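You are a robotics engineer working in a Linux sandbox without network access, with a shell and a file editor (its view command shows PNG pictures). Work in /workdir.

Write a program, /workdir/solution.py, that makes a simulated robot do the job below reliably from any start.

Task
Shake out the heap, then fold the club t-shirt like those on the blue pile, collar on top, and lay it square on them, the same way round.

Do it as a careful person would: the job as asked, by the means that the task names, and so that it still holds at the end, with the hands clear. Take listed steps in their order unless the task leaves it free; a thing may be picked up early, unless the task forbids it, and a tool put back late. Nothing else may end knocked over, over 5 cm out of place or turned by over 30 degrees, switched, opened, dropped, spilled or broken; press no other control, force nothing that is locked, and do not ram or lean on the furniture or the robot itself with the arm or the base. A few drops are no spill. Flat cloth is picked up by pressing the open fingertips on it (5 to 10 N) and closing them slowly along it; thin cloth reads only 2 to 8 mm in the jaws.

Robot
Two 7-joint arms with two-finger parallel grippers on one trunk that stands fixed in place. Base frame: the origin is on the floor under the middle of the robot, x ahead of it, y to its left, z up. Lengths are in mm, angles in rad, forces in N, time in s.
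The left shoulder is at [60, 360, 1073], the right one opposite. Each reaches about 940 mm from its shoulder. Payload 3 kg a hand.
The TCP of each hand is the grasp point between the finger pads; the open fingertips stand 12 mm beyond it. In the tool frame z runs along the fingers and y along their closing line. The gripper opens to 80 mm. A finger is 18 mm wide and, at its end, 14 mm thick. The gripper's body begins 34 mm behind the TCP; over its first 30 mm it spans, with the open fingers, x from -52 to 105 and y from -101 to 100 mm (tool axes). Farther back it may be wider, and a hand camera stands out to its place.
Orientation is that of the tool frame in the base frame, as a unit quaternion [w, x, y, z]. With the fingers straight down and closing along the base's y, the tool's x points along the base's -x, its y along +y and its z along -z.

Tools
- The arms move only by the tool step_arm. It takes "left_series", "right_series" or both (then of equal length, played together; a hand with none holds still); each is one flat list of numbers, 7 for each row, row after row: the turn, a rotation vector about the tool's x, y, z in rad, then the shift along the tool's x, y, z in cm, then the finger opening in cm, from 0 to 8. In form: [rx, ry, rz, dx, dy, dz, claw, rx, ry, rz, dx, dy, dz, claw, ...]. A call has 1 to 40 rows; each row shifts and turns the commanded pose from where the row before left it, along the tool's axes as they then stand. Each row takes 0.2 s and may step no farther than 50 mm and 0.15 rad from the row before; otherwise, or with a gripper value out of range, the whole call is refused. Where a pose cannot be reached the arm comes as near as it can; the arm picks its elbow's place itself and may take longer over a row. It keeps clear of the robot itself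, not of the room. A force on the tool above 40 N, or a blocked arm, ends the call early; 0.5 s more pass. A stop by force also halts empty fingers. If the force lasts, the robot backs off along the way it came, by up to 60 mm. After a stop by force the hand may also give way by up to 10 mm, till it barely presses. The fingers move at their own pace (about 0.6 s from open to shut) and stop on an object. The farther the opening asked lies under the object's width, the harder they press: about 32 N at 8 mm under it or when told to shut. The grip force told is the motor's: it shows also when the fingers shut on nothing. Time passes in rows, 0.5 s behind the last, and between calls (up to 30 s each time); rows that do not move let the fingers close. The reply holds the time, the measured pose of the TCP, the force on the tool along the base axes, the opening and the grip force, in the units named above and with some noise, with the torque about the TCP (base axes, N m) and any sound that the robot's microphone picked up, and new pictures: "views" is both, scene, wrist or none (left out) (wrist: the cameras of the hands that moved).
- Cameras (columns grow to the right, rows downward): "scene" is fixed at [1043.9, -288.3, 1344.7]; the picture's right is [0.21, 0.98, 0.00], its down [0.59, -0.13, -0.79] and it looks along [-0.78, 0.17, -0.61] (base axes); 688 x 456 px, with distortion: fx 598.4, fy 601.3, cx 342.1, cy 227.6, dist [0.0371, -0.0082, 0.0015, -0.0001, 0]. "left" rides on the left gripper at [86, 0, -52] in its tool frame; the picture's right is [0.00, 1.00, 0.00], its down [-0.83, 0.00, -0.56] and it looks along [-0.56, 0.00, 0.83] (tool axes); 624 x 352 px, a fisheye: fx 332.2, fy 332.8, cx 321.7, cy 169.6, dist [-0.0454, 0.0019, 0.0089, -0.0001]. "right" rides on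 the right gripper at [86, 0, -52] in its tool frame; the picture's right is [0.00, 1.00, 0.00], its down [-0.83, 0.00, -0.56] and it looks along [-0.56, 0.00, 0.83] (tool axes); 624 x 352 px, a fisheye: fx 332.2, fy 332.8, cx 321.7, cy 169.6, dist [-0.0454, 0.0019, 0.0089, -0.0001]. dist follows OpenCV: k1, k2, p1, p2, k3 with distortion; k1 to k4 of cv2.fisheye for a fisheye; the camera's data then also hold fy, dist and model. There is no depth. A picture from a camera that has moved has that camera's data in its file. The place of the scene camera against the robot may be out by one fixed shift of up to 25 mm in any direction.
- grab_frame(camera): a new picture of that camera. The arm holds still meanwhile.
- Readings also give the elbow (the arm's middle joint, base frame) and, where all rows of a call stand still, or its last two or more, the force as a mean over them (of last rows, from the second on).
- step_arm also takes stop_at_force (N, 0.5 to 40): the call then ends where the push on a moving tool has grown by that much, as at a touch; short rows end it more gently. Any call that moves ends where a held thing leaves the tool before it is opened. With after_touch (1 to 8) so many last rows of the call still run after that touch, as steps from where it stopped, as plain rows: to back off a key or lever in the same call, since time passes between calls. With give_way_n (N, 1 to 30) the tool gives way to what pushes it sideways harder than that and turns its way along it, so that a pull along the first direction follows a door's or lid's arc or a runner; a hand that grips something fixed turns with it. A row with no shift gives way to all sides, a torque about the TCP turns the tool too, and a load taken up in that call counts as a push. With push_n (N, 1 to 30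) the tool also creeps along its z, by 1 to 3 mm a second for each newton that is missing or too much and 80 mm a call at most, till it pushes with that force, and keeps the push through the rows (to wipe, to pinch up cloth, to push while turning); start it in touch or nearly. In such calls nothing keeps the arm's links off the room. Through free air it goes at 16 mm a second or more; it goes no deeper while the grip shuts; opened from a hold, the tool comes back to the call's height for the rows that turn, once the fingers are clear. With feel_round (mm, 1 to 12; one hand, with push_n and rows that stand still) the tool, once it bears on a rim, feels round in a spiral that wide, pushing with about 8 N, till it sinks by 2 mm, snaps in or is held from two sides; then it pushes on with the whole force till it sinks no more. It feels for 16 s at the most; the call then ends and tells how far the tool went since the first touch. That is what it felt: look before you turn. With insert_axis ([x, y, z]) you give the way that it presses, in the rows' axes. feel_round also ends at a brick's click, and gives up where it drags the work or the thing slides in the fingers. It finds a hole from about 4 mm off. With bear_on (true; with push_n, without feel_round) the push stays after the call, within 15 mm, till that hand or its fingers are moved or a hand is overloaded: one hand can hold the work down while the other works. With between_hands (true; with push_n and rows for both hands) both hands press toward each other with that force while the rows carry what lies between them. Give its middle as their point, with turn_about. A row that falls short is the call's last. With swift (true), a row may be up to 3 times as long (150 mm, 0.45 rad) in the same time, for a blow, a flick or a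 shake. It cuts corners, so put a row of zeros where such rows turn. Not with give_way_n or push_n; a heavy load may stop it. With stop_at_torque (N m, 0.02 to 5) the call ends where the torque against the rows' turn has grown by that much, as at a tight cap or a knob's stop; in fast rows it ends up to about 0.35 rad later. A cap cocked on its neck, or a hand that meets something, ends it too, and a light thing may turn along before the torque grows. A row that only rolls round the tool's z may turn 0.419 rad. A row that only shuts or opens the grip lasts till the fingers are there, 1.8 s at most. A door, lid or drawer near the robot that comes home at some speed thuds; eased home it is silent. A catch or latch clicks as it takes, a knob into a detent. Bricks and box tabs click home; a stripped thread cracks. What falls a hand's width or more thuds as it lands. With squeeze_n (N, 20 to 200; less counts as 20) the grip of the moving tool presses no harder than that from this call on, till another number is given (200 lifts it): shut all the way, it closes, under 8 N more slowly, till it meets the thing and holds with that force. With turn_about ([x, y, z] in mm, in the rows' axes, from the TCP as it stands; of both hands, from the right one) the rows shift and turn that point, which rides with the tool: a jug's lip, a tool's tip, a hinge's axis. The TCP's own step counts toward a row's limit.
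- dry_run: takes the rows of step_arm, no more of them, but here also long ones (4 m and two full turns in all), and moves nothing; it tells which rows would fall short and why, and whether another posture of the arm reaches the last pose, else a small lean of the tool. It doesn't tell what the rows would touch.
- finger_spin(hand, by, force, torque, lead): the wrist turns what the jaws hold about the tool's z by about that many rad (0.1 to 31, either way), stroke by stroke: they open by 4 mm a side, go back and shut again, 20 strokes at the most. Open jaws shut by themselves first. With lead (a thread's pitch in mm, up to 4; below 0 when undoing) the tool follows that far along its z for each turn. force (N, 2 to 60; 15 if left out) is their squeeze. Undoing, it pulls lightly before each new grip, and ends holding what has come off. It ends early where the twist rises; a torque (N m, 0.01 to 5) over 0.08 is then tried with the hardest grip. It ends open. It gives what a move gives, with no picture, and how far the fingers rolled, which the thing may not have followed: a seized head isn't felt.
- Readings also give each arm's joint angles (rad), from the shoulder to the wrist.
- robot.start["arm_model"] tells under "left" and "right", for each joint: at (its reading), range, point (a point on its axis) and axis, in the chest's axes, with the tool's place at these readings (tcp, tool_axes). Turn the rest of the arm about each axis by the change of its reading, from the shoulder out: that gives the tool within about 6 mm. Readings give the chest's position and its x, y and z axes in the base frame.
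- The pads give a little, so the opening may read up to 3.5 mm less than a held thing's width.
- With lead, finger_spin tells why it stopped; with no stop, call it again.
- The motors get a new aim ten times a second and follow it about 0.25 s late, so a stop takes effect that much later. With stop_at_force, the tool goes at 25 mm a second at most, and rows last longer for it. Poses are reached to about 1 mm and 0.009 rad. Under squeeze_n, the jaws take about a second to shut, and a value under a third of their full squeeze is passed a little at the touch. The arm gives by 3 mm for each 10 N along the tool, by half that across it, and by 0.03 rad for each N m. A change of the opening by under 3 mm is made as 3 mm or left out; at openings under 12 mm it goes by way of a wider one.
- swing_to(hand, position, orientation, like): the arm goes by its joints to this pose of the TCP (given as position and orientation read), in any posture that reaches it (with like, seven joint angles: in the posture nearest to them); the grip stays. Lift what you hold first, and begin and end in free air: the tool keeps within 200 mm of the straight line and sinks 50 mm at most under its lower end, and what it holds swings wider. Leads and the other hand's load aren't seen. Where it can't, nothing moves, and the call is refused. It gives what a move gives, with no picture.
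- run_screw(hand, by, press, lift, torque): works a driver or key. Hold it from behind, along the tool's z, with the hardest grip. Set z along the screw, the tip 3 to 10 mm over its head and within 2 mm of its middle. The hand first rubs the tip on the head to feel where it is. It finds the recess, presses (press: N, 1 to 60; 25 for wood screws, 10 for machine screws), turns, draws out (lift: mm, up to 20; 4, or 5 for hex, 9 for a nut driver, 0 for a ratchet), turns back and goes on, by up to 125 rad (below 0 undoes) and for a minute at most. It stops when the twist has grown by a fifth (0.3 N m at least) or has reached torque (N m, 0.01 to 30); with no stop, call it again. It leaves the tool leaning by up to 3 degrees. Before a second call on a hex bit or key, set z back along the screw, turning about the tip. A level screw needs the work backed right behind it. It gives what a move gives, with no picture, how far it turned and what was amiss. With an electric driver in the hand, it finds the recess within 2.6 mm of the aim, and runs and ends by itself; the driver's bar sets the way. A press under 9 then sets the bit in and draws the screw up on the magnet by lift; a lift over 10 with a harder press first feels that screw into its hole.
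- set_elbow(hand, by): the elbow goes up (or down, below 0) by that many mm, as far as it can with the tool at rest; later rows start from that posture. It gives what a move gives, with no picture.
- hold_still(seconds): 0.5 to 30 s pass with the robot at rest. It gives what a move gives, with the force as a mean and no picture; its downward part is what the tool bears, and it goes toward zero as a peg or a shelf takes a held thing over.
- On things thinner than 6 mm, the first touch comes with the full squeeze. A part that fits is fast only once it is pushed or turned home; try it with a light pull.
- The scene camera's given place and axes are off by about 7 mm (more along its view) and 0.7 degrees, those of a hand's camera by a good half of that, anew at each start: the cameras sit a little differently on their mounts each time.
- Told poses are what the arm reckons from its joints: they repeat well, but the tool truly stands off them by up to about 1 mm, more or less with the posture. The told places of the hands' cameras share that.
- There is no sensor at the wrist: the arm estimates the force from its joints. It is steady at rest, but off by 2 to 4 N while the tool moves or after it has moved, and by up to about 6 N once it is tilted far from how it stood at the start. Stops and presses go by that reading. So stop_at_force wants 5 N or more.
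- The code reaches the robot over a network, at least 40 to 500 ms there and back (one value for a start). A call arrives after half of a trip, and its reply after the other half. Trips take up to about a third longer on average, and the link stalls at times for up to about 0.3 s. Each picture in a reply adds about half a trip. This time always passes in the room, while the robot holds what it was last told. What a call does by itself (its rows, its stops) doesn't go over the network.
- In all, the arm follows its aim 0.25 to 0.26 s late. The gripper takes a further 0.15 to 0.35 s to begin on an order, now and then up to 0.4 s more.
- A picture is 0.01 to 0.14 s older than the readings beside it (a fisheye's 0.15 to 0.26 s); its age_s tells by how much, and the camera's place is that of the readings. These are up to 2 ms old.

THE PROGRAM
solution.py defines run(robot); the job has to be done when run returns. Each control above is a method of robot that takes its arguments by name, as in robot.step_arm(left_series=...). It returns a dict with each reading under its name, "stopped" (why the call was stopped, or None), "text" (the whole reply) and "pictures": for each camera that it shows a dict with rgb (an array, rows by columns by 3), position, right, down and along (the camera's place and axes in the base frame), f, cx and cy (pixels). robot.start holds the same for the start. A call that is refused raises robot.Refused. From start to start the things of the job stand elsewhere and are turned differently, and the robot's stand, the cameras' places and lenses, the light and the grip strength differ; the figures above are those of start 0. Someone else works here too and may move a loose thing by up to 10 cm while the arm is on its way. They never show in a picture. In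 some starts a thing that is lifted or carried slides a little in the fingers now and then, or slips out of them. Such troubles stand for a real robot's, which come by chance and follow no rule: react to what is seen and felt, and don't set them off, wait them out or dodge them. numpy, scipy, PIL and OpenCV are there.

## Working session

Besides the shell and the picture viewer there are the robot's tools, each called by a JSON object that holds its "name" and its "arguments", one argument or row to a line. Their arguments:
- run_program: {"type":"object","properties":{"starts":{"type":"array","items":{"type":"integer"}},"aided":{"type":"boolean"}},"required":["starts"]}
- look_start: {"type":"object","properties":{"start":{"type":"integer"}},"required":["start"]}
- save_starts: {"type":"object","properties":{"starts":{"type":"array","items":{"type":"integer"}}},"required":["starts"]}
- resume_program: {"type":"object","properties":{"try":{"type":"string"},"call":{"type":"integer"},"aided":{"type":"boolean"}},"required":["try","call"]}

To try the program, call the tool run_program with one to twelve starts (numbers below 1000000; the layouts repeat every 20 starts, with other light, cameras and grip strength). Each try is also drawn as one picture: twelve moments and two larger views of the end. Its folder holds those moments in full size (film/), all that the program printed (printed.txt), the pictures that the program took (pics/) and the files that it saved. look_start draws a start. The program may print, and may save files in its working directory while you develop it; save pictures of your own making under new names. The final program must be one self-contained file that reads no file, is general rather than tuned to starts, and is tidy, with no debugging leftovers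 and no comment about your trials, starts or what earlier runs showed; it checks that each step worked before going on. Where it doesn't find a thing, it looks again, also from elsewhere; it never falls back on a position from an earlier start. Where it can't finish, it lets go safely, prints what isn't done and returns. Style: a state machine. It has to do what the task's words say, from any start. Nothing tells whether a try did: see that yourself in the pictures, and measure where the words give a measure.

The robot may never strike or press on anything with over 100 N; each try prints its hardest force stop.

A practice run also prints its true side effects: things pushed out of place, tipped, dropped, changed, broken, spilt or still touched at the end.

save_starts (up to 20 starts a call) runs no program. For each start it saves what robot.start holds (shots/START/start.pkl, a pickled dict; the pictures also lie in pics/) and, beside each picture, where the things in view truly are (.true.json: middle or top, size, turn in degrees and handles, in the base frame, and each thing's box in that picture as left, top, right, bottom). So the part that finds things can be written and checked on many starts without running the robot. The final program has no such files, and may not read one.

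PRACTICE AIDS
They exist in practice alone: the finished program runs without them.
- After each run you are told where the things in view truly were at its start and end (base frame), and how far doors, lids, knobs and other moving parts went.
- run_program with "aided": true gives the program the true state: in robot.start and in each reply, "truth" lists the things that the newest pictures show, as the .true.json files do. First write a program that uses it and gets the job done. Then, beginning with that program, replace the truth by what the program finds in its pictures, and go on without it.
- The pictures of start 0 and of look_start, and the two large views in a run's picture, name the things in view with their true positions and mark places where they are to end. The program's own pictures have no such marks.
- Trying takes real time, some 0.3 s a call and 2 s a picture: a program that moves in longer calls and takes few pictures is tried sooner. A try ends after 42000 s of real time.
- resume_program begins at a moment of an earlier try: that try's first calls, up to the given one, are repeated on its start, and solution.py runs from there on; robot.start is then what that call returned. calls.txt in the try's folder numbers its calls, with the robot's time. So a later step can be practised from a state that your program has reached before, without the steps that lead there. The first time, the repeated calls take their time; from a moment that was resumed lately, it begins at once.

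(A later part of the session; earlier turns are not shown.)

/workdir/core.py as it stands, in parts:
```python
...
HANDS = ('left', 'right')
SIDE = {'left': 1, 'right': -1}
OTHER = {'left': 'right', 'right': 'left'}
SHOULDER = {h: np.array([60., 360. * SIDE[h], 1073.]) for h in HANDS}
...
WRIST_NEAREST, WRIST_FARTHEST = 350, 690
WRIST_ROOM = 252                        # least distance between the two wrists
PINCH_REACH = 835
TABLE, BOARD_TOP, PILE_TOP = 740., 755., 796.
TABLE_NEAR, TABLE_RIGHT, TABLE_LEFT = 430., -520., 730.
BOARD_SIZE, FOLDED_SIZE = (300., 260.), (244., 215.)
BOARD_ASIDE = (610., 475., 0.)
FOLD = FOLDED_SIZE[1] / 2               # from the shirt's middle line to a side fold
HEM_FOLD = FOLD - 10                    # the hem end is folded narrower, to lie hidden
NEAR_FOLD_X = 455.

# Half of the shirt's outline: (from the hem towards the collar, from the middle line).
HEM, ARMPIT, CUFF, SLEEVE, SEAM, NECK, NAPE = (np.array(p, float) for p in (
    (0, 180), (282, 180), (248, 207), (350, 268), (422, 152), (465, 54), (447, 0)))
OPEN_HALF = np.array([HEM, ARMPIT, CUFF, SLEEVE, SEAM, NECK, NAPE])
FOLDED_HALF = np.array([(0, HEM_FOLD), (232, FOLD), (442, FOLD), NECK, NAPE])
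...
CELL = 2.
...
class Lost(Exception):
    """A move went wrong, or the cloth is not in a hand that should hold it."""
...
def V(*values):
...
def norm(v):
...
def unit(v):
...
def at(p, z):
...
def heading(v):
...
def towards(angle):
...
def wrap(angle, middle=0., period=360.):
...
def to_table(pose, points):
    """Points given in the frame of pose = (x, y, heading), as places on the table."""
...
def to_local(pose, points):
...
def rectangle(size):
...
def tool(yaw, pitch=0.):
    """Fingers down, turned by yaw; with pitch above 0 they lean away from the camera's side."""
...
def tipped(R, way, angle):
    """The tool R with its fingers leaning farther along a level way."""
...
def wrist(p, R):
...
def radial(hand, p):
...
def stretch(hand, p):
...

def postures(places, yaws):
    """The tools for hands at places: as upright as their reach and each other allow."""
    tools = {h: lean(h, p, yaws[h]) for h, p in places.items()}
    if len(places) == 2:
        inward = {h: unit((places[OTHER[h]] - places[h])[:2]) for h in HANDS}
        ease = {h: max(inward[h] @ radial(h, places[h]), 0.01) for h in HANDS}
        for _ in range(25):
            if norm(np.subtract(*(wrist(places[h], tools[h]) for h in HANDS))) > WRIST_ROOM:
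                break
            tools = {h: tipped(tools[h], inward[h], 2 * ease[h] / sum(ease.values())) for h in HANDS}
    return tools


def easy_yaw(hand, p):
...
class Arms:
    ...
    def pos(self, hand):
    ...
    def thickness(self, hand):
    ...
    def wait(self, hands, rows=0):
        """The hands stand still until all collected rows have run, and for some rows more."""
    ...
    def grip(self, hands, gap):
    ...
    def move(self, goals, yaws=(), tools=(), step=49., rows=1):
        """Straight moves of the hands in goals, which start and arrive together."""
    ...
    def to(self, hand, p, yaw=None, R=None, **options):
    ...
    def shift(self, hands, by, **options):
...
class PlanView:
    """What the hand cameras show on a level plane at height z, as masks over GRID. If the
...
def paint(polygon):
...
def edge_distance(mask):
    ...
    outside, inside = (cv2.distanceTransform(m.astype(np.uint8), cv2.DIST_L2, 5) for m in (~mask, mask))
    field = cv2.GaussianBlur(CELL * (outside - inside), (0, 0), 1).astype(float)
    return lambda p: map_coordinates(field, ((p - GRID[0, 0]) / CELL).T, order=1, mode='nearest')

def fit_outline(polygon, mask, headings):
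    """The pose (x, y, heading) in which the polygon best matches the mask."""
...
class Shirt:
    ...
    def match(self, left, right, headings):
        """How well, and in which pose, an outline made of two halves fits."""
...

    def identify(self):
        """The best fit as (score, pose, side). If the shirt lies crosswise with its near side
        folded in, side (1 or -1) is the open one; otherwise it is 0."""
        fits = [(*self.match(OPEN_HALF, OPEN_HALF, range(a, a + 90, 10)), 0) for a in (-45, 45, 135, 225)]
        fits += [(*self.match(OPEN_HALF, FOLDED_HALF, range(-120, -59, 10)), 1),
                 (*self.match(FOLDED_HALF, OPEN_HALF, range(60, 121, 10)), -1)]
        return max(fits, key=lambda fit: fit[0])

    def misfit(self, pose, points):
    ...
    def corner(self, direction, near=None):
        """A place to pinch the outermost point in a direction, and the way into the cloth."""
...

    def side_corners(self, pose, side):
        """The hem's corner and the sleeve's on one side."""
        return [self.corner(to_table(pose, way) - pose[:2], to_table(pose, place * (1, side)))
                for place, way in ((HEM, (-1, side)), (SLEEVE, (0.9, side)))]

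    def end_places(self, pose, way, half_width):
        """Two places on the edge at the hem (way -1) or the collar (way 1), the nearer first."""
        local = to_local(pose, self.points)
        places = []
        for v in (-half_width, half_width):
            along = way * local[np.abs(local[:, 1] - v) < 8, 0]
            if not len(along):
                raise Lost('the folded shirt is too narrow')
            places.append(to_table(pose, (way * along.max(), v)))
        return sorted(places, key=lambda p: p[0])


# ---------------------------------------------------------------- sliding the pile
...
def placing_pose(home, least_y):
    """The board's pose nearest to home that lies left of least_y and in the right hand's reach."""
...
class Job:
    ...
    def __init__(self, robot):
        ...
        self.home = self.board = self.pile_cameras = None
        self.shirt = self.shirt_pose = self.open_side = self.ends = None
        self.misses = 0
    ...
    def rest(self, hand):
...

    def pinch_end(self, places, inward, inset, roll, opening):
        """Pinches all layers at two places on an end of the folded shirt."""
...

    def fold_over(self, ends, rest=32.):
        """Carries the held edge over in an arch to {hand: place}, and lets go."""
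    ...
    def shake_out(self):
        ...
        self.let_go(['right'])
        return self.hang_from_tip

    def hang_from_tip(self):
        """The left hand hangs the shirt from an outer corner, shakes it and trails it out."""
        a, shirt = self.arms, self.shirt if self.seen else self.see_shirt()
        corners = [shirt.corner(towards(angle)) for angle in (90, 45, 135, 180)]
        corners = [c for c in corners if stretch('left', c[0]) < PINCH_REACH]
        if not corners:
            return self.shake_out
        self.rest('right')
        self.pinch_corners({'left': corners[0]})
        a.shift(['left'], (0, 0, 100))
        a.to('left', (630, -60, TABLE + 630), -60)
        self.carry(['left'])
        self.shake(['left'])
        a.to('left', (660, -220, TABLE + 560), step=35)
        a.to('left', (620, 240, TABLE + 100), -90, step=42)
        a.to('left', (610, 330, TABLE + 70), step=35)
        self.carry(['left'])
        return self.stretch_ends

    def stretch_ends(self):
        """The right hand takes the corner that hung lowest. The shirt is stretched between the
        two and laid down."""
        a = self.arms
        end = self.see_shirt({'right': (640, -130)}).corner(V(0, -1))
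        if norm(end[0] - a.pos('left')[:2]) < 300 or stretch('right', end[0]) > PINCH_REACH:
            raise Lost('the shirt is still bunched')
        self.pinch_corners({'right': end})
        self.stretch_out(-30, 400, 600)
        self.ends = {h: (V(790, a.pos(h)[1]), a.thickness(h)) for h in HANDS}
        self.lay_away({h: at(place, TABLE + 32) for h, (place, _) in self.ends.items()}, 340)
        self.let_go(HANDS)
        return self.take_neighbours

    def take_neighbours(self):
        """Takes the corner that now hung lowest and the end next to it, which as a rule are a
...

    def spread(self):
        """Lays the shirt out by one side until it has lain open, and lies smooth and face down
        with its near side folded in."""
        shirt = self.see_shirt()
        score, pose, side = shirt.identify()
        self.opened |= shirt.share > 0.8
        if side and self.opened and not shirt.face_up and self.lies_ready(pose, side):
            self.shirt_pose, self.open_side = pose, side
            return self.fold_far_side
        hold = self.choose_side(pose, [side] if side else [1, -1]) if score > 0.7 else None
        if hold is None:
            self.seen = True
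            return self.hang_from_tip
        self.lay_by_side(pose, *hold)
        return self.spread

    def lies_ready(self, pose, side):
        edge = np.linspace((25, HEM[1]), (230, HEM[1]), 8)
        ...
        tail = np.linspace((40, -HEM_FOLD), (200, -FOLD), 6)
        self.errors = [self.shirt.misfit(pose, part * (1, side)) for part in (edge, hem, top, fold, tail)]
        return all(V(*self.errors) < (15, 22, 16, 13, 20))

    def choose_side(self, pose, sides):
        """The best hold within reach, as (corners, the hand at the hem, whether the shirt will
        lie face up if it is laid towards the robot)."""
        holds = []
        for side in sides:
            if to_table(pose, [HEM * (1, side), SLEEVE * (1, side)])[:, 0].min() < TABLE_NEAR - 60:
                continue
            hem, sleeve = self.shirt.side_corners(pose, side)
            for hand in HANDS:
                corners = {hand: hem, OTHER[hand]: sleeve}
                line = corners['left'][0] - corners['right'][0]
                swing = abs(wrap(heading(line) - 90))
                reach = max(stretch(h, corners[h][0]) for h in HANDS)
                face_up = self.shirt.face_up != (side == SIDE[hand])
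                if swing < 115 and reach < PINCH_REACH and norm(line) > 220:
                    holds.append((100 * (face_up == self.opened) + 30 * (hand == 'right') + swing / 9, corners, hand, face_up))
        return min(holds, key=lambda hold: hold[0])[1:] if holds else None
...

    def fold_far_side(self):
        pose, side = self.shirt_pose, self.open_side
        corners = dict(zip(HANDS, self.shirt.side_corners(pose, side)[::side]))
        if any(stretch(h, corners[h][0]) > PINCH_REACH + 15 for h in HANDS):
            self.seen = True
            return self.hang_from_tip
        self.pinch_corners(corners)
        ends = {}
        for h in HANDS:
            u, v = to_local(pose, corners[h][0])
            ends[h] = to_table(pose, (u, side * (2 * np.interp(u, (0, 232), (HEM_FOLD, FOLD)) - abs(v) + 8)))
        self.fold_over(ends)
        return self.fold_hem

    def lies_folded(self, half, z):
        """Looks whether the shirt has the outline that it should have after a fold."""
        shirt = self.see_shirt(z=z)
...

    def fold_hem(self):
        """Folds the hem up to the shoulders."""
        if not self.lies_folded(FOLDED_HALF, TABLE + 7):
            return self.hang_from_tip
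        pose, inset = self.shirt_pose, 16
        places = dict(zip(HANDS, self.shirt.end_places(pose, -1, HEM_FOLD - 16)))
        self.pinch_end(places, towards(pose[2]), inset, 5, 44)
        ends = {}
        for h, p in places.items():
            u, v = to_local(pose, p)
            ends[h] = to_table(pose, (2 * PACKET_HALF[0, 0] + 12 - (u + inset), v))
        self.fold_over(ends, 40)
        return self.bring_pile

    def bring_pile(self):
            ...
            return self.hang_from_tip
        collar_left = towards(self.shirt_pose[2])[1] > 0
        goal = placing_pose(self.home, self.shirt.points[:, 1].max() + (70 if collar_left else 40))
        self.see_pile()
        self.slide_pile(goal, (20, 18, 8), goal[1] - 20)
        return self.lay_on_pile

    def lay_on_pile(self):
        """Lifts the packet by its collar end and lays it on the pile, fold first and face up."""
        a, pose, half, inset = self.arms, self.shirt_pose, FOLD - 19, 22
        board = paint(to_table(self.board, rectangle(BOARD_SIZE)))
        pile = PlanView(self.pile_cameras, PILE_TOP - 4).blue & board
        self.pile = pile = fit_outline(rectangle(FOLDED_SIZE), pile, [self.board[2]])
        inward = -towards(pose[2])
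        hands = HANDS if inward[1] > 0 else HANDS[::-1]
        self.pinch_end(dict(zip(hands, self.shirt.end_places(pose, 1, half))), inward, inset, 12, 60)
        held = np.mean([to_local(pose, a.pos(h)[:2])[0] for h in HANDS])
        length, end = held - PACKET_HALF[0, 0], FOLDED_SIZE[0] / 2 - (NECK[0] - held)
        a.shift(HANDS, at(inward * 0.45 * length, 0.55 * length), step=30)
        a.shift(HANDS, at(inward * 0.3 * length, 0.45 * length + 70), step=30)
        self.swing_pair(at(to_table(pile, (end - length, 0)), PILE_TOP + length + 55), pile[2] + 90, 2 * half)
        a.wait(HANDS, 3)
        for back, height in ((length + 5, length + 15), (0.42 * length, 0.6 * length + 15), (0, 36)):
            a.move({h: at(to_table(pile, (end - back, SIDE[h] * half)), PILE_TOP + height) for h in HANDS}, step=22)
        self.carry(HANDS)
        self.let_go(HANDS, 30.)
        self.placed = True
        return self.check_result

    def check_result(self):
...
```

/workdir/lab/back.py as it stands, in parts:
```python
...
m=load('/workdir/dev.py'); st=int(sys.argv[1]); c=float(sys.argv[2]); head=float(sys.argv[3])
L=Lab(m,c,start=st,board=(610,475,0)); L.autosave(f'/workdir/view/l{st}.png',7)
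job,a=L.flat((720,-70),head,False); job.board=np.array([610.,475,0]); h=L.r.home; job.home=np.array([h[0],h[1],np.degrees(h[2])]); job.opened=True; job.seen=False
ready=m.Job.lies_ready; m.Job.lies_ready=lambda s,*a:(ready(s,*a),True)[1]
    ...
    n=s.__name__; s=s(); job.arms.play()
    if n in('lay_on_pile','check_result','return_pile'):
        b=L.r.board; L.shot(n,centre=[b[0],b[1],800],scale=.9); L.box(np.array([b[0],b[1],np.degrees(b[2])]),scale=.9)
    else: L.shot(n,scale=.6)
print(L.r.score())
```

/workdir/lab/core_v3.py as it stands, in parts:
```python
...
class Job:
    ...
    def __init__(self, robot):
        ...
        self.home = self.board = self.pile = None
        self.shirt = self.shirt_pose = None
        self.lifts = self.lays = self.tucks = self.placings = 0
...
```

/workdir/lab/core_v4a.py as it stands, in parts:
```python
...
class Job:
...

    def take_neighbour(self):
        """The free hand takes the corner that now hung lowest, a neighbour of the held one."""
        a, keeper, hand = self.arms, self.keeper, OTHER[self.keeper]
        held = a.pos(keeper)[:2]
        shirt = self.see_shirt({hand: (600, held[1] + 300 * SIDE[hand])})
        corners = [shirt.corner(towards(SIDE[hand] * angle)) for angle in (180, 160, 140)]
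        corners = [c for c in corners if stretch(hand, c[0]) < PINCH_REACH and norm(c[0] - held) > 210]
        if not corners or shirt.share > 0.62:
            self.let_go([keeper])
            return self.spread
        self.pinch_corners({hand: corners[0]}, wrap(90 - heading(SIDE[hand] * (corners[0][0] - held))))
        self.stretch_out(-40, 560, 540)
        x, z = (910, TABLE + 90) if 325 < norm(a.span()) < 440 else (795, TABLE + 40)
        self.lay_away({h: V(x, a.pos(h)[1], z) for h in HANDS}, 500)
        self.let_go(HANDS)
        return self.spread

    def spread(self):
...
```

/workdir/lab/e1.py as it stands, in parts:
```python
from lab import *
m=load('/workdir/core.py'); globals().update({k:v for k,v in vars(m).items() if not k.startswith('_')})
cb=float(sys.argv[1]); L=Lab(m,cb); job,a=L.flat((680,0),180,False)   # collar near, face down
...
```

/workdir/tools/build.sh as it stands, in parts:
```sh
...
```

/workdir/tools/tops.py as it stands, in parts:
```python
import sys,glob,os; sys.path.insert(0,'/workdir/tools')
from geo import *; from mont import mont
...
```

```bash
cd /workdir
cat > /tmp/e.py <<'EOF'
import sys; sys.path.insert(0,'/workdir/tools')
from ed import *
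P='/workdir/core.py'
edit(P,"WRIST_ROOM = 252 ","WRIST_ROOM = 244 ","BOARD_ASIDE = (610., 475., 0.)","BOARD_ASIDE = (610., 470., 0.)",
"NEAR_FOLD_X = 455.\n","NEAR_FOLD_X, HEM_Y = 455., 105.         # where the near fold and the hand at the hem come to lie\nSLACK = {'left': 14., 'right': 36.}     # cloth that a side fold takes up at the hem and at the sleeve\n")
swap(P,'lean','''
def too_far(hand, p, R):
    arm = wrist(p, R) - SHOULDER[hand]
    along = arm @ R[:, 2]
    return np.hypot(along, norm(arm - along * R[:, 2]) - 88) > WRIST_FARTHEST


def lean(hand, p, yaw):
    """Fingers down, leaning to or from the shoulder no more than the arm's reach demands."""
    R = tool(yaw)
    for _ in range(45):
        if too_far(hand, p, R):
            R = tipped(R, radial(hand, p), 2)
        elif norm(wrist(p, R) - SHOULDER[hand]) < WRIST_NEAREST:
            R = tipped(R, radial(hand, p), -2)
        else:
            break
    return R
''','')
swap(P,'postures','''
def postures(places, yaws):
    """The tools for hands at places: as upright as their reach and each other allow."""
    tools = {h: lean(h, p, yaws[h]) for h, p in places.items()}
    for h in HANDS * 40 if len(places) == 2 else ():
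        if norm(np.subtract(*(wrist(places[k], tools[k]) for k in HANDS))) > WRIST_ROOM:
            break
        inward = unit((places[OTHER[h]] - places[h])[:2])
        R = tipped(tools[h], inward, 1)
        if inward @ radial(h, places[h]) > 0 or not too_far(h, places[h], R):
            tools[h] = R
    return tools
''','')
edit(P,'''    field = cv2.GaussianBlur(CELL * (outside - inside), (0, 0), 1).astype(float)''','''    field = cv2.GaussianBlur(CELL * np.clip(outside - inside, -500, 500), (0, 0), 1).astype(float)''')
swap(P,'identify','''
    def identify(self):
        """The best fit as (score, pose, whether it lies crosswise with its near side folded in)."""
        fits = [(*self.match(OPEN_HALF, OPEN_HALF, range(a, a + 90, 10)), False) for a in (-45, 45, 135, 225)]
        fits += [(*self.match(OPEN_HALF, FOLDED_HALF, range(-110, -69, 10)), True)]
        return max(fits, key=lambda fit: fit[0])
''')
swap(P,'side_corners','''
    def side_corners(self, pose, side):
        """The hem's corner for the left hand and the sleeve's for the right, on side 1 or -1."""
        return {h: self.corner(to_table(pose, way) - pose[:2], to_table(pose, place * (1, side)))
                for h, place, way in (('left', HEM, (-1, side)), ('right', SLEEVE, (0.9, side)))}
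''')
swap(P,'end_places','''
    def end_places(self, pose, way, half_width):
        """Places for both hands on the edge at the hem (way -1) or the collar (way 1)."""
        local, places = to_local(pose, self.points), {}
        for h in HANDS:
            v = -SIDE[h] * half_width
            along = way * local[np.abs(local[:, 1] - v) < 8, 0]
            if not len(along):
                raise Lost('the folded shirt is too narrow')
            places[h] = V(way * along.max(), v)
        return places
''')
swap(P,'pinch_end','''
    def pinch_end(self, places, way, roll, opening):
        """Pinches all layers at the hem (way -1) or the collar (way 1) of the folded shirt, the
        outer finger beside the edge. Gives how much of the edge is in the fingers."""
        pose = self.shirt_pose
        self.pinch({h: to_table(pose, p - (way * (opening / 2 - 7), 0)) for h, p in places.items()},
                   dict.fromkeys(HANDS, wrap(pose[2] + 90)), -way * towards(pose[2]), roll, opening)
        return opening - 7 - np.mean([self.arms.thickness(h) for h in HANDS]) / 2
''')
swap(P,'let_go','''
    def let_go(self, hands, gap=40., sweep=(0, 0)):
        """Opens the fingers and lifts them. A sweep strokes the released edge flat."""
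        self.arms.grip(hands, gap)
        if any(sweep):
            self.arms.shift(hands, at(sweep, 4), step=16)
        self.arms.shift(hands, (0, 0, 90))
''')
swap(P,'fold_over','''
    def fold_over(self, ends, rest):
        """Carries the held edge over in a low arch to {hand: place}, rest above the table."""
        a = self.arms
        starts = {h: a.pos(h)[:2] for h in HANDS}
        for share, rise in ((0.12, 0.15), (0.42, 0.38), (0.58, 0.38), (0.85, 0.14), (1, 0)):
            a.move({h: at(starts[h] + share * (ends[h] - starts[h]),
                          TABLE + max(rest, 22 + rise * norm(ends[h] - starts[h]))) for h in HANDS}, step=30)
        self.carry(HANDS)
''')
swap(P,'hang_from_tip','''
    def hang_from_tip(self):
        """The left hand hangs the shirt from an outer corner, shakes it and trails it out."""
        a, shirt = self.arms, self.shirt if self.seen else self.see_shirt()
        corners = [shirt.corner(towards(angle)) for angle in (90, 45, 135, 180)]
        score, pose, _ = shirt.identify()
        if score > 0.7:
            corners = [shirt.side_corners(pose, side)['left'] for side in (1, -1)] + corners
        corners = [c for c in corners if stretch('left', c[0]) < PINCH_REACH]
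        if not corners:
            return self.shake_out
        self.rest('right')
        self.pinch_corners({'left': corners[0]})
        a.shift(['left'], (0, 0, 100))
        a.to('left', (630, -60, TABLE + 630), -60)
        self.carry(['left'])
        self.shake(['left'])
        a.to('left', (660, -220, TABLE + 560), step=35)
        a.to('left', (620, 220, TABLE + 110), -90, step=42)
        a.to('left', (610, 310, TABLE + 75), step=35)
        self.carry(['left'])
        return self.stretch_ends
''')
swap(P,'stretch_ends','''
    def stretch_ends(self):
        """The right hand takes the corner that hung lowest. The shirt is stretched between the
        two and laid down; the left hand keeps its hold."""
        a = self.arms
        end = self.see_shirt({'right': (640, -130)}).corner(V(0, -1))
        if norm(end[0] - a.pos('left')[:2]) < 300 or stretch('right', end[0]) > PINCH_REACH:
            raise Lost('the shirt is still bunched')
        self.pinch_corners({'right': end})
        self.stretch_out(-40, 400, 600)
        self.lay_away({h: V(790, a.pos(h)[1], TABLE + 32) for h in HANDS}, 340)
        self.let_go(['right'])
        self.carry(['left'])
        return self.take_neighbour
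''')
swap(P,'take_neighbours','''
    def take_neighbour(self):
        """The right hand takes the corner that now hung lowest, a neighbour of the held one, and
        the shirt is laid out by the two."""
        a, held = self.arms, self.arms.pos('left')[:2]
        shirt = self.see_shirt({'right': (600, held[1] - 300)})
        corners = [shirt.corner(towards(angle)) for angle in (180, 200, 220)]
        corners = [c for c in corners if stretch('right', c[0]) < PINCH_REACH and norm(c[0] - held) > 210]
        if not corners:
            raise Lost('no corner is in reach')
        self.pinch_corners({'right': corners[0]}, wrap(90 - heading(held - corners[0][0])))
        self.stretch_out(-40, 560, 540)
        x, z = (910, TABLE + 90) if 325 < norm(a.span()) < 420 else (845, TABLE + 60)
        self.lay_away({h: V(x, a.pos(h)[1], z) for h in HANDS}, 500)
        self.let_go(HANDS)
        return self.spread
''')
swap(P,'spread','''
    def spread(self):
        """Lays the shirt out by one side until it has lain open, and lies smooth and face down
        with its near side folded in."""
        shirt = self.see_shirt()
        score, pose, folded_in = shirt.identify()
        self.opened |= shirt.share > 0.8
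        if folded_in and self.opened and not shirt.face_up and self.lies_ready(pose):
            self.shirt_pose = pose
            return self.fold_far_side
        hold = self.choose_side(pose, [1] if folded_in else [1, -1]) if score > 0.7 else None
        if hold is None:
            self.seen = True
            return self.hang_from_tip
        self.lay_by_side(pose, *hold)
        return self.spread
''')
edit(P,"def lies_ready(self, pose, side):","def lies_ready(self, pose):","self.shirt.misfit(pose, part * (1, side))","self.shirt.misfit(pose, part)")
swap(P,'choose_side','''
    def choose_side(self, pose, sides):
        """The best hold within reach, as (corners, whether the shirt will lie face down if it
        is laid towards the robot)."""
        holds = []
        for side in sides:
            corners = self.shirt.side_corners(pose, side)
            line = corners['left'][0] - corners['right'][0]
            swing = abs(wrap(heading(line) - 90))
            on_table = to_table(pose, [HEM * (1, side), SLEEVE * (1, side)])[:, 0].min() > TABLE_NEAR - 60
            in_reach = all(stretch(h, corners[h][0]) < PINCH_REACH for h in HANDS)
            face_down = self.shirt.face_up == (side == 1)
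            if on_table and in_reach and swing < 120 and norm(line) > 220:
                holds.append((100 * (face_down != self.opened) + swing / 9, corners, face_down))
        return min(holds, key=lambda hold: hold[0])[1:] if holds else None
''')
swap(P,'lay_by_side','''
    def lay_by_side(self, pose, corners, face_down):
        """Lifts the shirt by a hem corner and the sleeve above it, shakes it and lays it crosswise.
        If it has lain open and will lie face down, the held side is folded in."""
        a = self.arms
        width = {h: np.clip(abs(to_local(pose, corners[h][0])[1]), *limits)
                 for h, limits in zip(HANDS, ((145, 168), (190, 250)))}
        line, wider = corners['left'][0] - corners['right'][0], width['right'] - width['left']
        span = np.sqrt(max(norm(line) ** 2 - wider ** 2, 290 ** 2))
        ys = {'left': HEM_Y, 'right': HEM_Y - span}
        self.pinch_corners(corners, wrap(90 - heading(line)))
        a.move({h: at(a.pos(h), TABLE + 130) for h in HANDS})
        self.swing_pair(V(640, HEM_Y - span / 2, TABLE + 480), 90, span)
        a.move({'left': (660, ys['left'], TABLE + 490), 'right': (660, ys['right'], TABLE + 490 + wider)})
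        self.shake(HANDS)
        if self.opened and face_down:
            flaps = {'left': width['left'] - HEM_FOLD, 'right': width['right'] - FOLD}
            near = {'left': NEAR_FOLD_X + FOLD - HEM_FOLD, 'right': NEAR_FOLD_X}
            self.lay_towards({h: V(near[h] - flaps[h] + 15, ys[h]) for h in HANDS}, 460)
            self.fold_over({h: V(near[h] + flaps[h] - SLACK[h], ys[h]) for h in HANDS}, 30)
            self.let_go(HANDS, 30.)
        else:
            self.lay_away({'left': V(910 - wider, ys['left'], TABLE + 90), 'right': V(910, ys['right'], TABLE + 90)}, 480)
            self.let_go(HANDS)
''')
swap(P,'fold_far_side','''
    def fold_far_side(self):
        pose = self.shirt_pose
        corners = self.shirt.side_corners(pose, 1)
        if any(stretch(h, corners[h][0]) > PINCH_REACH for h in HANDS):
            self.seen = True
            return self.hang_from_tip
        self.pinch_corners(corners)
        ends = {}
        for h, fold in zip(HANDS, (HEM_FOLD, FOLD)):
            u, v = to_local(pose, corners[h][0])
            ends[h] = to_table(pose, (u, 2 * fold - v + SLACK[h]))
        self.fold_over(ends, 32)
        self.let_go(HANDS, 30.)
        return self.fold_hem
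''')
swap(P,'fold_hem','''
    def fold_hem(self):
        """Folds the hem up to the shoulders."""
        if not self.lies_folded(FOLDED_HALF, TABLE + 7):
            return self.hang_from_tip
        pose, places = self.shirt_pose, self.shirt.end_places(self.shirt_pose, -1, HEM_FOLD - 14)
        shoulders = self.shirt.end_places(pose, 1, HEM_FOLD - 30)
        held = self.pinch_end(places, -1, 5, 44)
        end = np.mean([shoulders[h][0] for h in HANDS]) - held - 12
        self.fold_over({h: to_table(pose, (end, places[h][1])) for h in HANDS}, 34)
        self.let_go(HANDS, 30., 48 * towards(pose[2]))
        return self.bring_pile
''')
edit(P,'''        collar_left = towards(self.shirt_pose[2])[1] > 0
        goal = placing_pose(self.home, self.shirt.points[:, 1].max() + (70 if collar_left else 40))''','''        goal = placing_pose(self.home, self.shirt.points[:, 1].max() + 40)''')
swap(P,'lay_on_pile','''
    def lay_on_pile(self):
        """Lifts the packet by its collar end and lays it on the pile, fold first and face up."""
        a, pose, half = self.arms, self.shirt_pose, FOLD - 22
        board = paint(to_table(self.board, rectangle(BOARD_SIZE)))
        pile = PlanView(self.pile_cameras, PILE_TOP - 4).blue & board
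        self.pile = pile = fit_outline(rectangle(FOLDED_SIZE), pile, [self.board[2]])
        places, along = self.shirt.end_places(pose, 1, half), to_local(pose, self.shirt.points)[:, 0]
        held = np.mean([places[h][0] for h in HANDS]) - self.pinch_end(places, 1, 12, 60)
        fold, neck = np.percentile(along, 2) - 4, along.max()
        length, end, inward = held - fold, held - (fold + neck) / 2, -towards(pose[2])
        a.shift(HANDS, at(inward * 0.45 * length, 0.55 * length), step=30)
        a.shift(HANDS, at(inward * 0.3 * length, 0.45 * length + 80), step=30)
        self.swing_pair(at(to_table(pile, (end - length, 0)), PILE_TOP + length + 65), pile[2] + 90, 2 * half)
        a.wait(HANDS, 3)
        for back, height in ((length + 8, length + 15), (0.42 * length, 0.6 * length + 15), (0, 36)):
            a.move({h: at(to_table(pile, (end - back, SIDE[h] * half)), PILE_TOP + height) for h in HANDS}, step=22)
        self.carry(HANDS)
        self.let_go(HANDS, 44., 56 * towards(pile[2]))
        self.placed = True
        return self.check_result
''')
edit(P,"self.shirt = self.shirt_pose = self.open_side = self.ends = None","self.shirt = self.shirt_pose = None")
edit('/workdir/tools/tail.py','take_neighbours ','take_neighbour ')
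EOF
python3 /tmp/e.py; tools/build.sh; sed -i 's/board=(610,475,0)/board=(610,470,0)/; s/610.,475,0/610.,470,0/' lab/back.py
cat > tools/back2.sh <<'EOF'
#!/bin/bash
cd /workdir; tools/build.sh; (python3 lab/back.py $1 $2 -90 > f1.txt 2>&1 & python3 lab/back.py $3 $4 -90 > f2.txt 2>&1; wait); cat f1.txt; echo; cat f2.txt; python3 -c "
import sys; sys.path.insert(0,'lab'); from lab import join; join(['view/l$1.png','view/l$3.png'],k=.62)"
EOF
chmod +x tools/back2.sh; python3 - <<'EOF'
import sys; sys.path.insert(0,'/workdir/tools')
from ed import *
edit('/workdir/lab/back.py',"""    if n in('lay_on_pile','check_result','return_pile'):""","""    if n in('check_result','bring_pile') or s==job.fold_far_side: continue
    if n in('lay_on_pile','return_pile'):""","else: L.shot(n,scale=.6)","else: L.shot(n,scale=.6 if n!='fold_hem' else .9)")
EOF
tools/back2.sh 0 16 3 12 | grep -v module | cut -c1-150
```

```text
 #1 look n7 2+0.7 l[550,70,1212]e0 g80.0 r[549,-191,1213]e1 g80.0 
  own [[540,162,741],[900,162,741],[988,-187,741],[452,-187,741],[720,-302,741]] None
  fit 0.95 [717. 168. 270.] False down share 0.95
 #2 pinch n15 7+2.1 l[558,144,774]e1 g2.0 r[480,-178,774]e0 g3.7 
 #3 swing_pai n10 10+0.9 l[640,105,1220]e1 g2.0 r[640,-217,1220]e0 g3.7 
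 #4 shake n11 13+0.9 l[660,105,1230]e0 g2.0 r[660,-218,1310]e1 g3.7 
 #6 fold_over n43 24+1.9 l[513,105,770]e1 g2.0 r[551,-217,770]e0 g3.7 
== spread -> spread r22
 #8 look n9 28+0.9 l[550,69,1212]e1 g80.0 r[550,-190,1213]e1 g80.0 
  own [[509,127,760],[758,133,741],[778,-206,741],[618,-205,746],[579,-330,741]] None
  fit 0.92 [565. 139. -88.] True down share 0.72
  ready True [ 8. 13. 11.  3.  8.]
== spread -> fold_far_side r24
 #9 pinch n23 35+2.2 l[735,116,774]e1 g3.1 r[753,-240,774]e1 g5.3 
 #10 fold_over n7 37+0.8 l[607,111,771]e1 g3.1 r[659,-243,772]e1 g5.3 
== fold_far_side -> fold_hem r32
 #12 look n18 44+0.9 l[550,70,1212]e0 g80.0 r[550,-190,1212]e1 g80.0 
  own [[515,124,759],[551,116,762],[673,-230,768],[612,-200,745],[587,-327,741]] None
  folded True [  0.88  -1.89  -9.98 -10.12  -0.32] [563. 146. -88.]
 #13 pinch n18 50+2.2 l[480,117,778]e1 g5.9 r[647,113,777]e1 g3.1 
   !! arms close call 14 t=51.3 row 7 8
 #14 fold_over n19 54+0.9 l[497,-270,774]e1 g5.9 r[664,-264,774]e0 g3.1 
== fold_hem -> bring_pile r46
   !! arms close call 15 t=54.6 row 0 -32
   !! arms close call 16 t=57.4 row 0 -43
 #16 look n14 61+0.9 l[549,70,1212]e1 g80.0 r[550,-190,1212]e0 g80.0 
  own [[508,-329,748],[615,-310,747],[700,-241,762],[580,-233,745],[585,-324,741]] None
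  folded False [  0.84 -19.11  10.67   0.43  25.25] [536. 120. -83.]
 #17 look n10 64+1.2 l[520,470,1212]e1 g80.0 r[509,-190,1212]e0 g80.0 
  board [609. 470.  -0.] [([610.0, 470.0], 0)]
   !! shelf left call 18 t=67.7 row 15
 #18 push n38 73+1.4 l[609,270,930]e0 g80.0 r[400,-371,1120]e1 g80.0 
 #19 look n13 76+0.9 l[519,111,1212]e1 g80.0 r[510,-191,1213]e1 g80.0 
  board [611. 119.   0.] [([611.0, 119.0], 0)]
 #20 push n40 86+1.5 l[479,208,929]e1 g80.0 r[401,-371,1120]e1 g80.0 
 #21 look n25 92+0.9 l[556,116,1212]e1 g80.0 r[510,-191,1212]e1 g80.0 
  board [641. 115.  -8.] [([641.0, 115.0], -8)]
== bring_pile -> lay_on_pile r53
   !! arms close call 22 t=94.7 row 11 -14
 #22 pinch n20 98+2.3 l[503,-294,778]e1 g8.8 r[676,-289,783]e1 g9.4 
   !! arms close call 23 t=98.4 row 0 -40
 #23 swing_pai n25 104+1.1 l[544,215,1025]e0 g8.8 r[520,45,1024]e1 g9.4 
 #24 lay_on_pi n17 108+0.9 l[706,193,832]e1 g8.8 r[682,22,832]e1 g9.4 
== lay_on_pile -> check_result r73
 #26 look n15 115+0.9 l[550,115,1212]e1 g80.0 r[509,-190,1212]e1 g80.0 
  board [641. 115.  -8.] [([641.0, 115.0], -8)]
== check_result -> return_pile r78
== return_pile -> None r78
{'t': 116, 'awake': 55, 'lo': [58.0, 4.0], 'hi': [70.0, 69.0], 'z': [-54.0, 70.0], 'neck': [133.0, 57.0], 'board': [4.0, 11.0, 8.0]}

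 #1 look n8 2+0.6 l[550,69,1212]e1 g80.0 r[550,-190,1212]e0 g80.0 
  own [[540,162,741],[900,162,741],[988,-187,741],[452,-187,741],[720,-302,741]] None
  fit 0.95 [715. 162. 270.] False down share 0.95
 #2 pinch n15 7+1.6 l[555,142,774]e1 g2.0 r[476,-182,774]e1 g2.0 
 #3 swing_pai n10 10+0.7 l[640,105,1220]e0 g2.0 r[640,-218,1220]e1 g2.0 
 #4 shake n11 12+0.6 l[660,104,1230]e1 g2.0 r[660,-219,1309]e1 g2.0 
 #6 fold_over n43 22+1.4 l[514,104,770]e1 g2.0 r[551,-218,770]e0 g2.0 
== spread -> spread r30
 #8 look n9 26+0.6 l[550,70,1212]e0 g80.0 r[550,-190,1212]e1 g80.0 
  own [[539,133,764],[752,151,741],[845,-198,741],[587,-219,745],[581,-297,742]] None
  fit 0.94 [570. 155. -91.] True down share 0.74
  ready False [ 6. 13. 19.  8.  4.]
== spread -> fold_far_side r33
 #9 pinch n23 33+1.7 l[728,129,774]e1 g3.7 r[810,-191,773]e1 g3.1 
 #10 fold_over n12 36+0.7 l[622,130,772]e1 g3.7 r[576,-188,771]e1 g3.1 
== fold_far_side -> fold_hem r39
 #12 look n18 42+0.7 l[549,69,1212]e1 g80.0 r[550,-190,1212]e0 g80.0 
  own [[494,140,759],[593,147,757],[580,-217,774],[580,-201,745],[580,-282,743]] None
  folded True [  0.91 -16.83   3.75   0.28   0.07] [552. 159. -89.]
 #13 pinch n18 47+1.6 l[470,133,779]e1 g6.8 r[636,130,777]e1 g4.6 
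   !! arms close call 14 t=48.6 row 7 8
 #14 fold_over n17 51+0.7 l[476,-237,774]e0 g6.8 r[643,-234,774]e0 g4.6 
== fold_hem -> bring_pile r52
   !! arms close call 15 t=51.2 row 0 -22
   !! arms close call 16 t=53.7 row 0 -7
 #16 look n13 57+0.7 l[549,70,1212]e0 g80.0 r[550,-189,1212]e1 g80.0 
  own [[489,-295,762],[595,-282,752],[588,-255,749],[536,-267,748],[582,-296,744]] None
  folded False [ 0.83 -6.72  1.31 -7.21 33.71] [553. 152. -89.]
 #17 look n10 60+0.7 l[520,470,1213]e1 g80.0 r[509,-190,1212]e1 g80.0 
  board [607. 467.  -0.] [([610.0, 470.0], 0)]
   !! shelf left call 18 t=62.6 row 14
 #18 push n36 68+0.8 l[606,302,930]e0 g80.0 r[400,-370,1120]e1 g80.0 
 #19 look n12 71+0.7 l[516,142,1213]e1 g80.0 r[509,-190,1212]e1 g80.0 
  board [606. 147.  -0.] [([610.0, 151.0], 0)]
 #20 push n40 80+0.8 l[500,246,930]e1 g80.0 r[400,-370,1120]e0 g80.0 
   !! short left call 21 t=80.4 row 4 by 9 mm 0.07 rad at [515. 224. 989.] q [ 0.98  0.21 -0.79  2.06 -2.86 -0.58  0.5 ]
 #21 look n25 85+0.7 l[598,277,1127]e163 g80.0 r[510,-190,1212]e1 g80.0 
   !! short left call 22 t=85.4 row 0 by 18 mm 0.14 rad at [ 595.  260. 1137.] q [ 1.66  0.49 -1.82  2.01 -2.27 -0.58  2.08]
 #22 look n9 88+0.7 l[622,262,1117]e163 g80.0 r[509,-190,1212]e1 g80.0 
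   !! short left call 23 t=87.9 row 0 by 16 mm 0.11 rad at [ 616.  266. 1129.] q [ 1.58  0.68 -1.81  2.02 -2.09 -0.58  2.08]
 #23 look n9 90+0.8 l[605,410,1155]e137 g80.0 r[509,-190,1213]e1 g80.0 
   !! short left call 24 t=90.4 row 0 by 19 mm 0.14 rad at [ 600.  367. 1161.] q [ 1.52  0.67 -1.91  2.   -2.29 -0.58  2.08]
 #24 look n10 93+0.7 l[591,143,1120]e155 g80.0 r[510,-279,1212]e1 g80.0 
   !! short left call 25 t=93.2 row 0 by 18 mm 0.13 rad at [ 598.  143. 1131.] q [ 1.63  0.42 -1.61  1.96 -2.11 -0.58  2.08]
 #25 look n9 96+0.7 l[652,257,1150]e132 g80.0 r[510,-190,1213]e0 g80.0 
   !! short left call 26 t=95.7 row 0 by 14 mm 0.12 rad at [ 642.  280. 1158.] q [ 1.4   0.41 -1.6   1.85 -2.29 -0.58  2.08]
 #26 look n9 98+0.7 l[592,542,1166]e114 g80.0 r[510,-190,1212]e0 g80.0 
Traceback (most recent call last):
  File "/workdir/dev.py", line 973, in g
    r = f(self, *a, **k); L = self.arms.reply if cls is Job else None
  File "/workdir/dev.py", line 888, in bring_pile
    self.slide_pile(goal, (20, 18, 8), goal[1] - 20)
    ~~~~~~~~~~~~~~~^^^^^^^^^^^^^^^^^^^^^^^^^^^^^^^^^
  File "/workdir/dev.py", line 574, in slide_pile
    self.see_pile()
    ~~~~~~~~~~~~~^^
  File "/workdir/dev.py", line 973, in g
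    r = f(self, *a, **k); L = self.arms.reply if cls is Job else None
  File "/workdir/dev.py", line 529, in see_pile
    raise Stuck('the pile was not found')
sol.Stuck: the pile was not found
```

View /workdir/view/a.png

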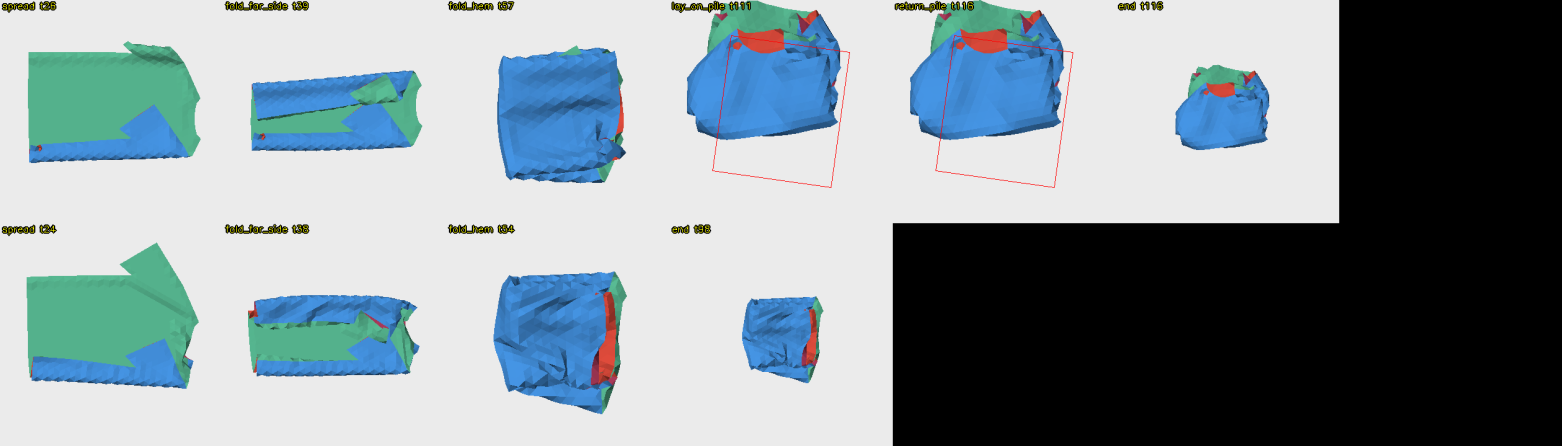

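```bash
cd /workdir; cat > /tmp/k.py <<'EOF'
import sys; sys.path[:0]=['/workdir/sim','/workdir']
from kin import *; import core as m
np.set_printoptions(precision=2,suppress=True,linewidth=160)
def solve(h,p,R):
    q=np.array([0.49,0.108,0.127,2.039,-0.016,0.997,0.627]) if h=='left' else np.array([0.035,-0.747,-0.023,2.702,-0.016,1.187,0.024])
    p0,R0,_,_=ARMS[h].fk(q); rv=Rot.from_matrix(R@R0.T).as_rotvec()
    for s in np.linspace(0,1,15): q,e,er=ARMS[h].ik(q,p0+(np.array(p)-p0)*s,Rot.from_rotvec(rv*s).as_matrix()@R0)
    return q,round(e,1),round(er,2)
for y in (-290,-240,-190):
  for z in (760,860):
    for ln,lf in((10,10),(20,0),(26,-6),(34,-14)):
        q={}; 
        pl=np.array([485.,y,z]); pr=np.array([655.,y,z])
        Rl=m.tipped(m.tool(0),(1,0),ln); Rr=m.tipped(m.tool(0),(-1,0),lf)
        ql,el,_=solve('left',pl,Rl); qr,er,_=solve('right',pr,Rr)
        a,b=ARMS['left'].balls(ql),ARMS['right'].balls(qr); D=np.linalg.norm(a[:,None,:3]-b[None,:,:3],axis=2)-a[:,3,None]-b[:,3]
        i,j=np.unravel_index(D.argmin(),D.shape); print(y,z,ln,lf,el,er,round(D.min()),divmod(int(i),6),divmod(int(j),6),np.round(a[i,:3]),np.round(b[j,:3]),'elbow',np.round(ARMS['right'].fk(qr)[2][3]))
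EOF
python3 /tmp/k.py; cat lab/dry.py | head -60; ls runs/008_start0 runs/007_start0
```

```text
-290 760 10 10 0.1 0.0 -27 (4, 0) (2, 3) [ 436. -290. 1036.] [ 494. -313. 1090.] elbow [ 329. -333. 1256.]
-290 760 20 0 0.0 0.0 -5 (4, 0) (2, 3) [ 389. -290. 1023.] [ 468. -314. 1088.] elbow [ 319. -332. 1270.]
-290 760 26 -6 0.0 0.0 10 (4, 0) (2, 3) [ 362. -290. 1012.] [ 455. -315. 1083.] elbow [ 316. -331. 1273.]
-290 760 34 -14 0.0 0.0 20 (3, 4) (2, 5) [ 418. -272.  862.] [ 522. -309.  940.] elbow [ 315. -327. 1274.]
-290 860 10 10 0.0 0.0 -51 (4, 0) (2, 3) [ 436. -290. 1136.] [ 478. -314. 1170.] elbow [ 287. -337. 1307.]
-290 860 20 0 0.0 0.0 -30 (4, 0) (2, 3) [ 389. -290. 1123.] [ 449. -316. 1169.] elbow [ 271. -338. 1321.]
-290 860 26 -6 0.0 0.0 -17 (4, 0) (2, 3) [ 362. -290. 1112.] [ 434. -317. 1165.] elbow [ 264. -338. 1327.]
-290 860 34 -14 0.0 0.0 3 (4, 0) (2, 3) [ 328. -290. 1092.] [ 417. -320. 1156.] elbow [ 259. -338. 1331.]
-240 760 10 10 0.0 0.0 -22 (4, 0) (2, 3) [ 436. -240. 1036.] [ 495. -280. 1088.] elbow [ 330. -316. 1252.]
-240 760 20 0 0.0 0.0 1 (4, 0) (2, 3) [ 389. -240. 1023.] [ 470. -282. 1086.] elbow [ 320. -315. 1265.]
-240 760 26 -6 0.0 0.0 15 (4, 0) (2, 3) [ 362. -240. 1012.] [ 456. -284. 1082.] elbow [ 316. -313. 1270.]
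-240 760 34 -14 0.0 0.0 27 (3, 4) (2, 5) [ 420. -223.  862.] [ 526. -273.  941.] elbow [ 315. -307. 1271.]
-240 860 10 10 0.0 0.0 -41 (4, 0) (2, 3) [ 436. -240. 1136.] [ 479. -283. 1168.] elbow [ 290. -323. 1302.]
-240 860 20 0 0.0 0.0 -22 (4, 0) (2, 3) [ 389. -240. 1123.] [ 451. -285. 1167.] elbow [ 274. -324. 1317.]
-240 860 26 -6 0.0 0.0 -8 (4, 0) (2, 3) [ 362. -240. 1112.] [ 436. -288. 1164.] elbow [ 267. -324. 1323.]
-240 860 34 -14 0.0 0.0 13 (4, 0) (2, 3) [ 328. -240. 1092.] [ 420. -292. 1156.] elbow [ 262. -324. 1327.]
-190 760 10 10 0.0 0.0 -13 (4, 0) (2, 3) [ 436. -190. 1036.] [ 497. -247. 1085.] elbow [ 331. -298. 1244.]
-190 760 20 0 0.0 0.0 8 (4, 0) (2, 3) [ 389. -190. 1023.] [ 471. -250. 1084.] elbow [ 321. -297. 1259.]
-190 760 26 -6 0.0 0.0 23 (4, 0) (2, 3) [ 362. -190. 1012.] [ 458. -252. 1080.] elbow [ 317. -295. 1264.]
-190 760 34 -14 0.0 0.0 34 (3, 4) (2, 5) [ 421. -173.  863.] [ 532. -235.  943.] elbow [ 314. -287. 1265.]
-190 860 10 10 0.0 0.0 -29 (4, 0) (2, 3) [ 436. -190. 1136.] [ 482. -251. 1165.] elbow [ 294. -307. 1295.]
-190 860 20 0 0.0 0.0 -10 (4, 0) (2, 3) [ 389. -190. 1123.] [ 454. -254. 1165.] elbow [ 278. -309. 1311.]
-190 860 26 -6 0.0 0.0 4 (4, 0) (2, 3) [ 362. -190. 1112.] [ 439. -257. 1161.] elbow [ 271. -310. 1317.]
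-190 860 34 -14 0.0 0.0 25 (4, 0) (2, 3) [ 328. -190. 1092.] [ 424. -263. 1154.] elbow [ 265. -310. 1322.]
import json,re,collections,sys
D=json.load(open(sys.argv[1])); T=collections.defaultdict(dict); why=collections.Counter()
for y,fyaw,fl,nyaw,nl,n,text in D:
    R=[(int(k),w) for k,w in re.findall(r'\(row (\d+): ([^;]*);',text)]
    if not R: s=' 130' if 'every row' in text else '   ?'
    else:
        k,w=min(R); why[w]+=1; s=(f'{250-10*(k-n-2):3d}' if k>n+1 else '---')+('m' if 'other arm' in w else 's' if 'stretched' in w else 'j')
    T[y,fyaw,fl][nyaw,nl]=s
print(why); K=sorted({k for v in T.values() for k in v}); print(' '*16,*[f'{a}/{b}'.rjust(6) for a,b in K])
for k in sorted(T): print(str(k).ljust(16),*[T[k].get(q,'').rjust(6) for q in K])
runs/007_start0:
calls.txt
film
film.png
pics
printed.txt
solution.py

runs/008_start0:
calls.txt
dry.json
film
film.png
pics
printed.txt
solution.py
```

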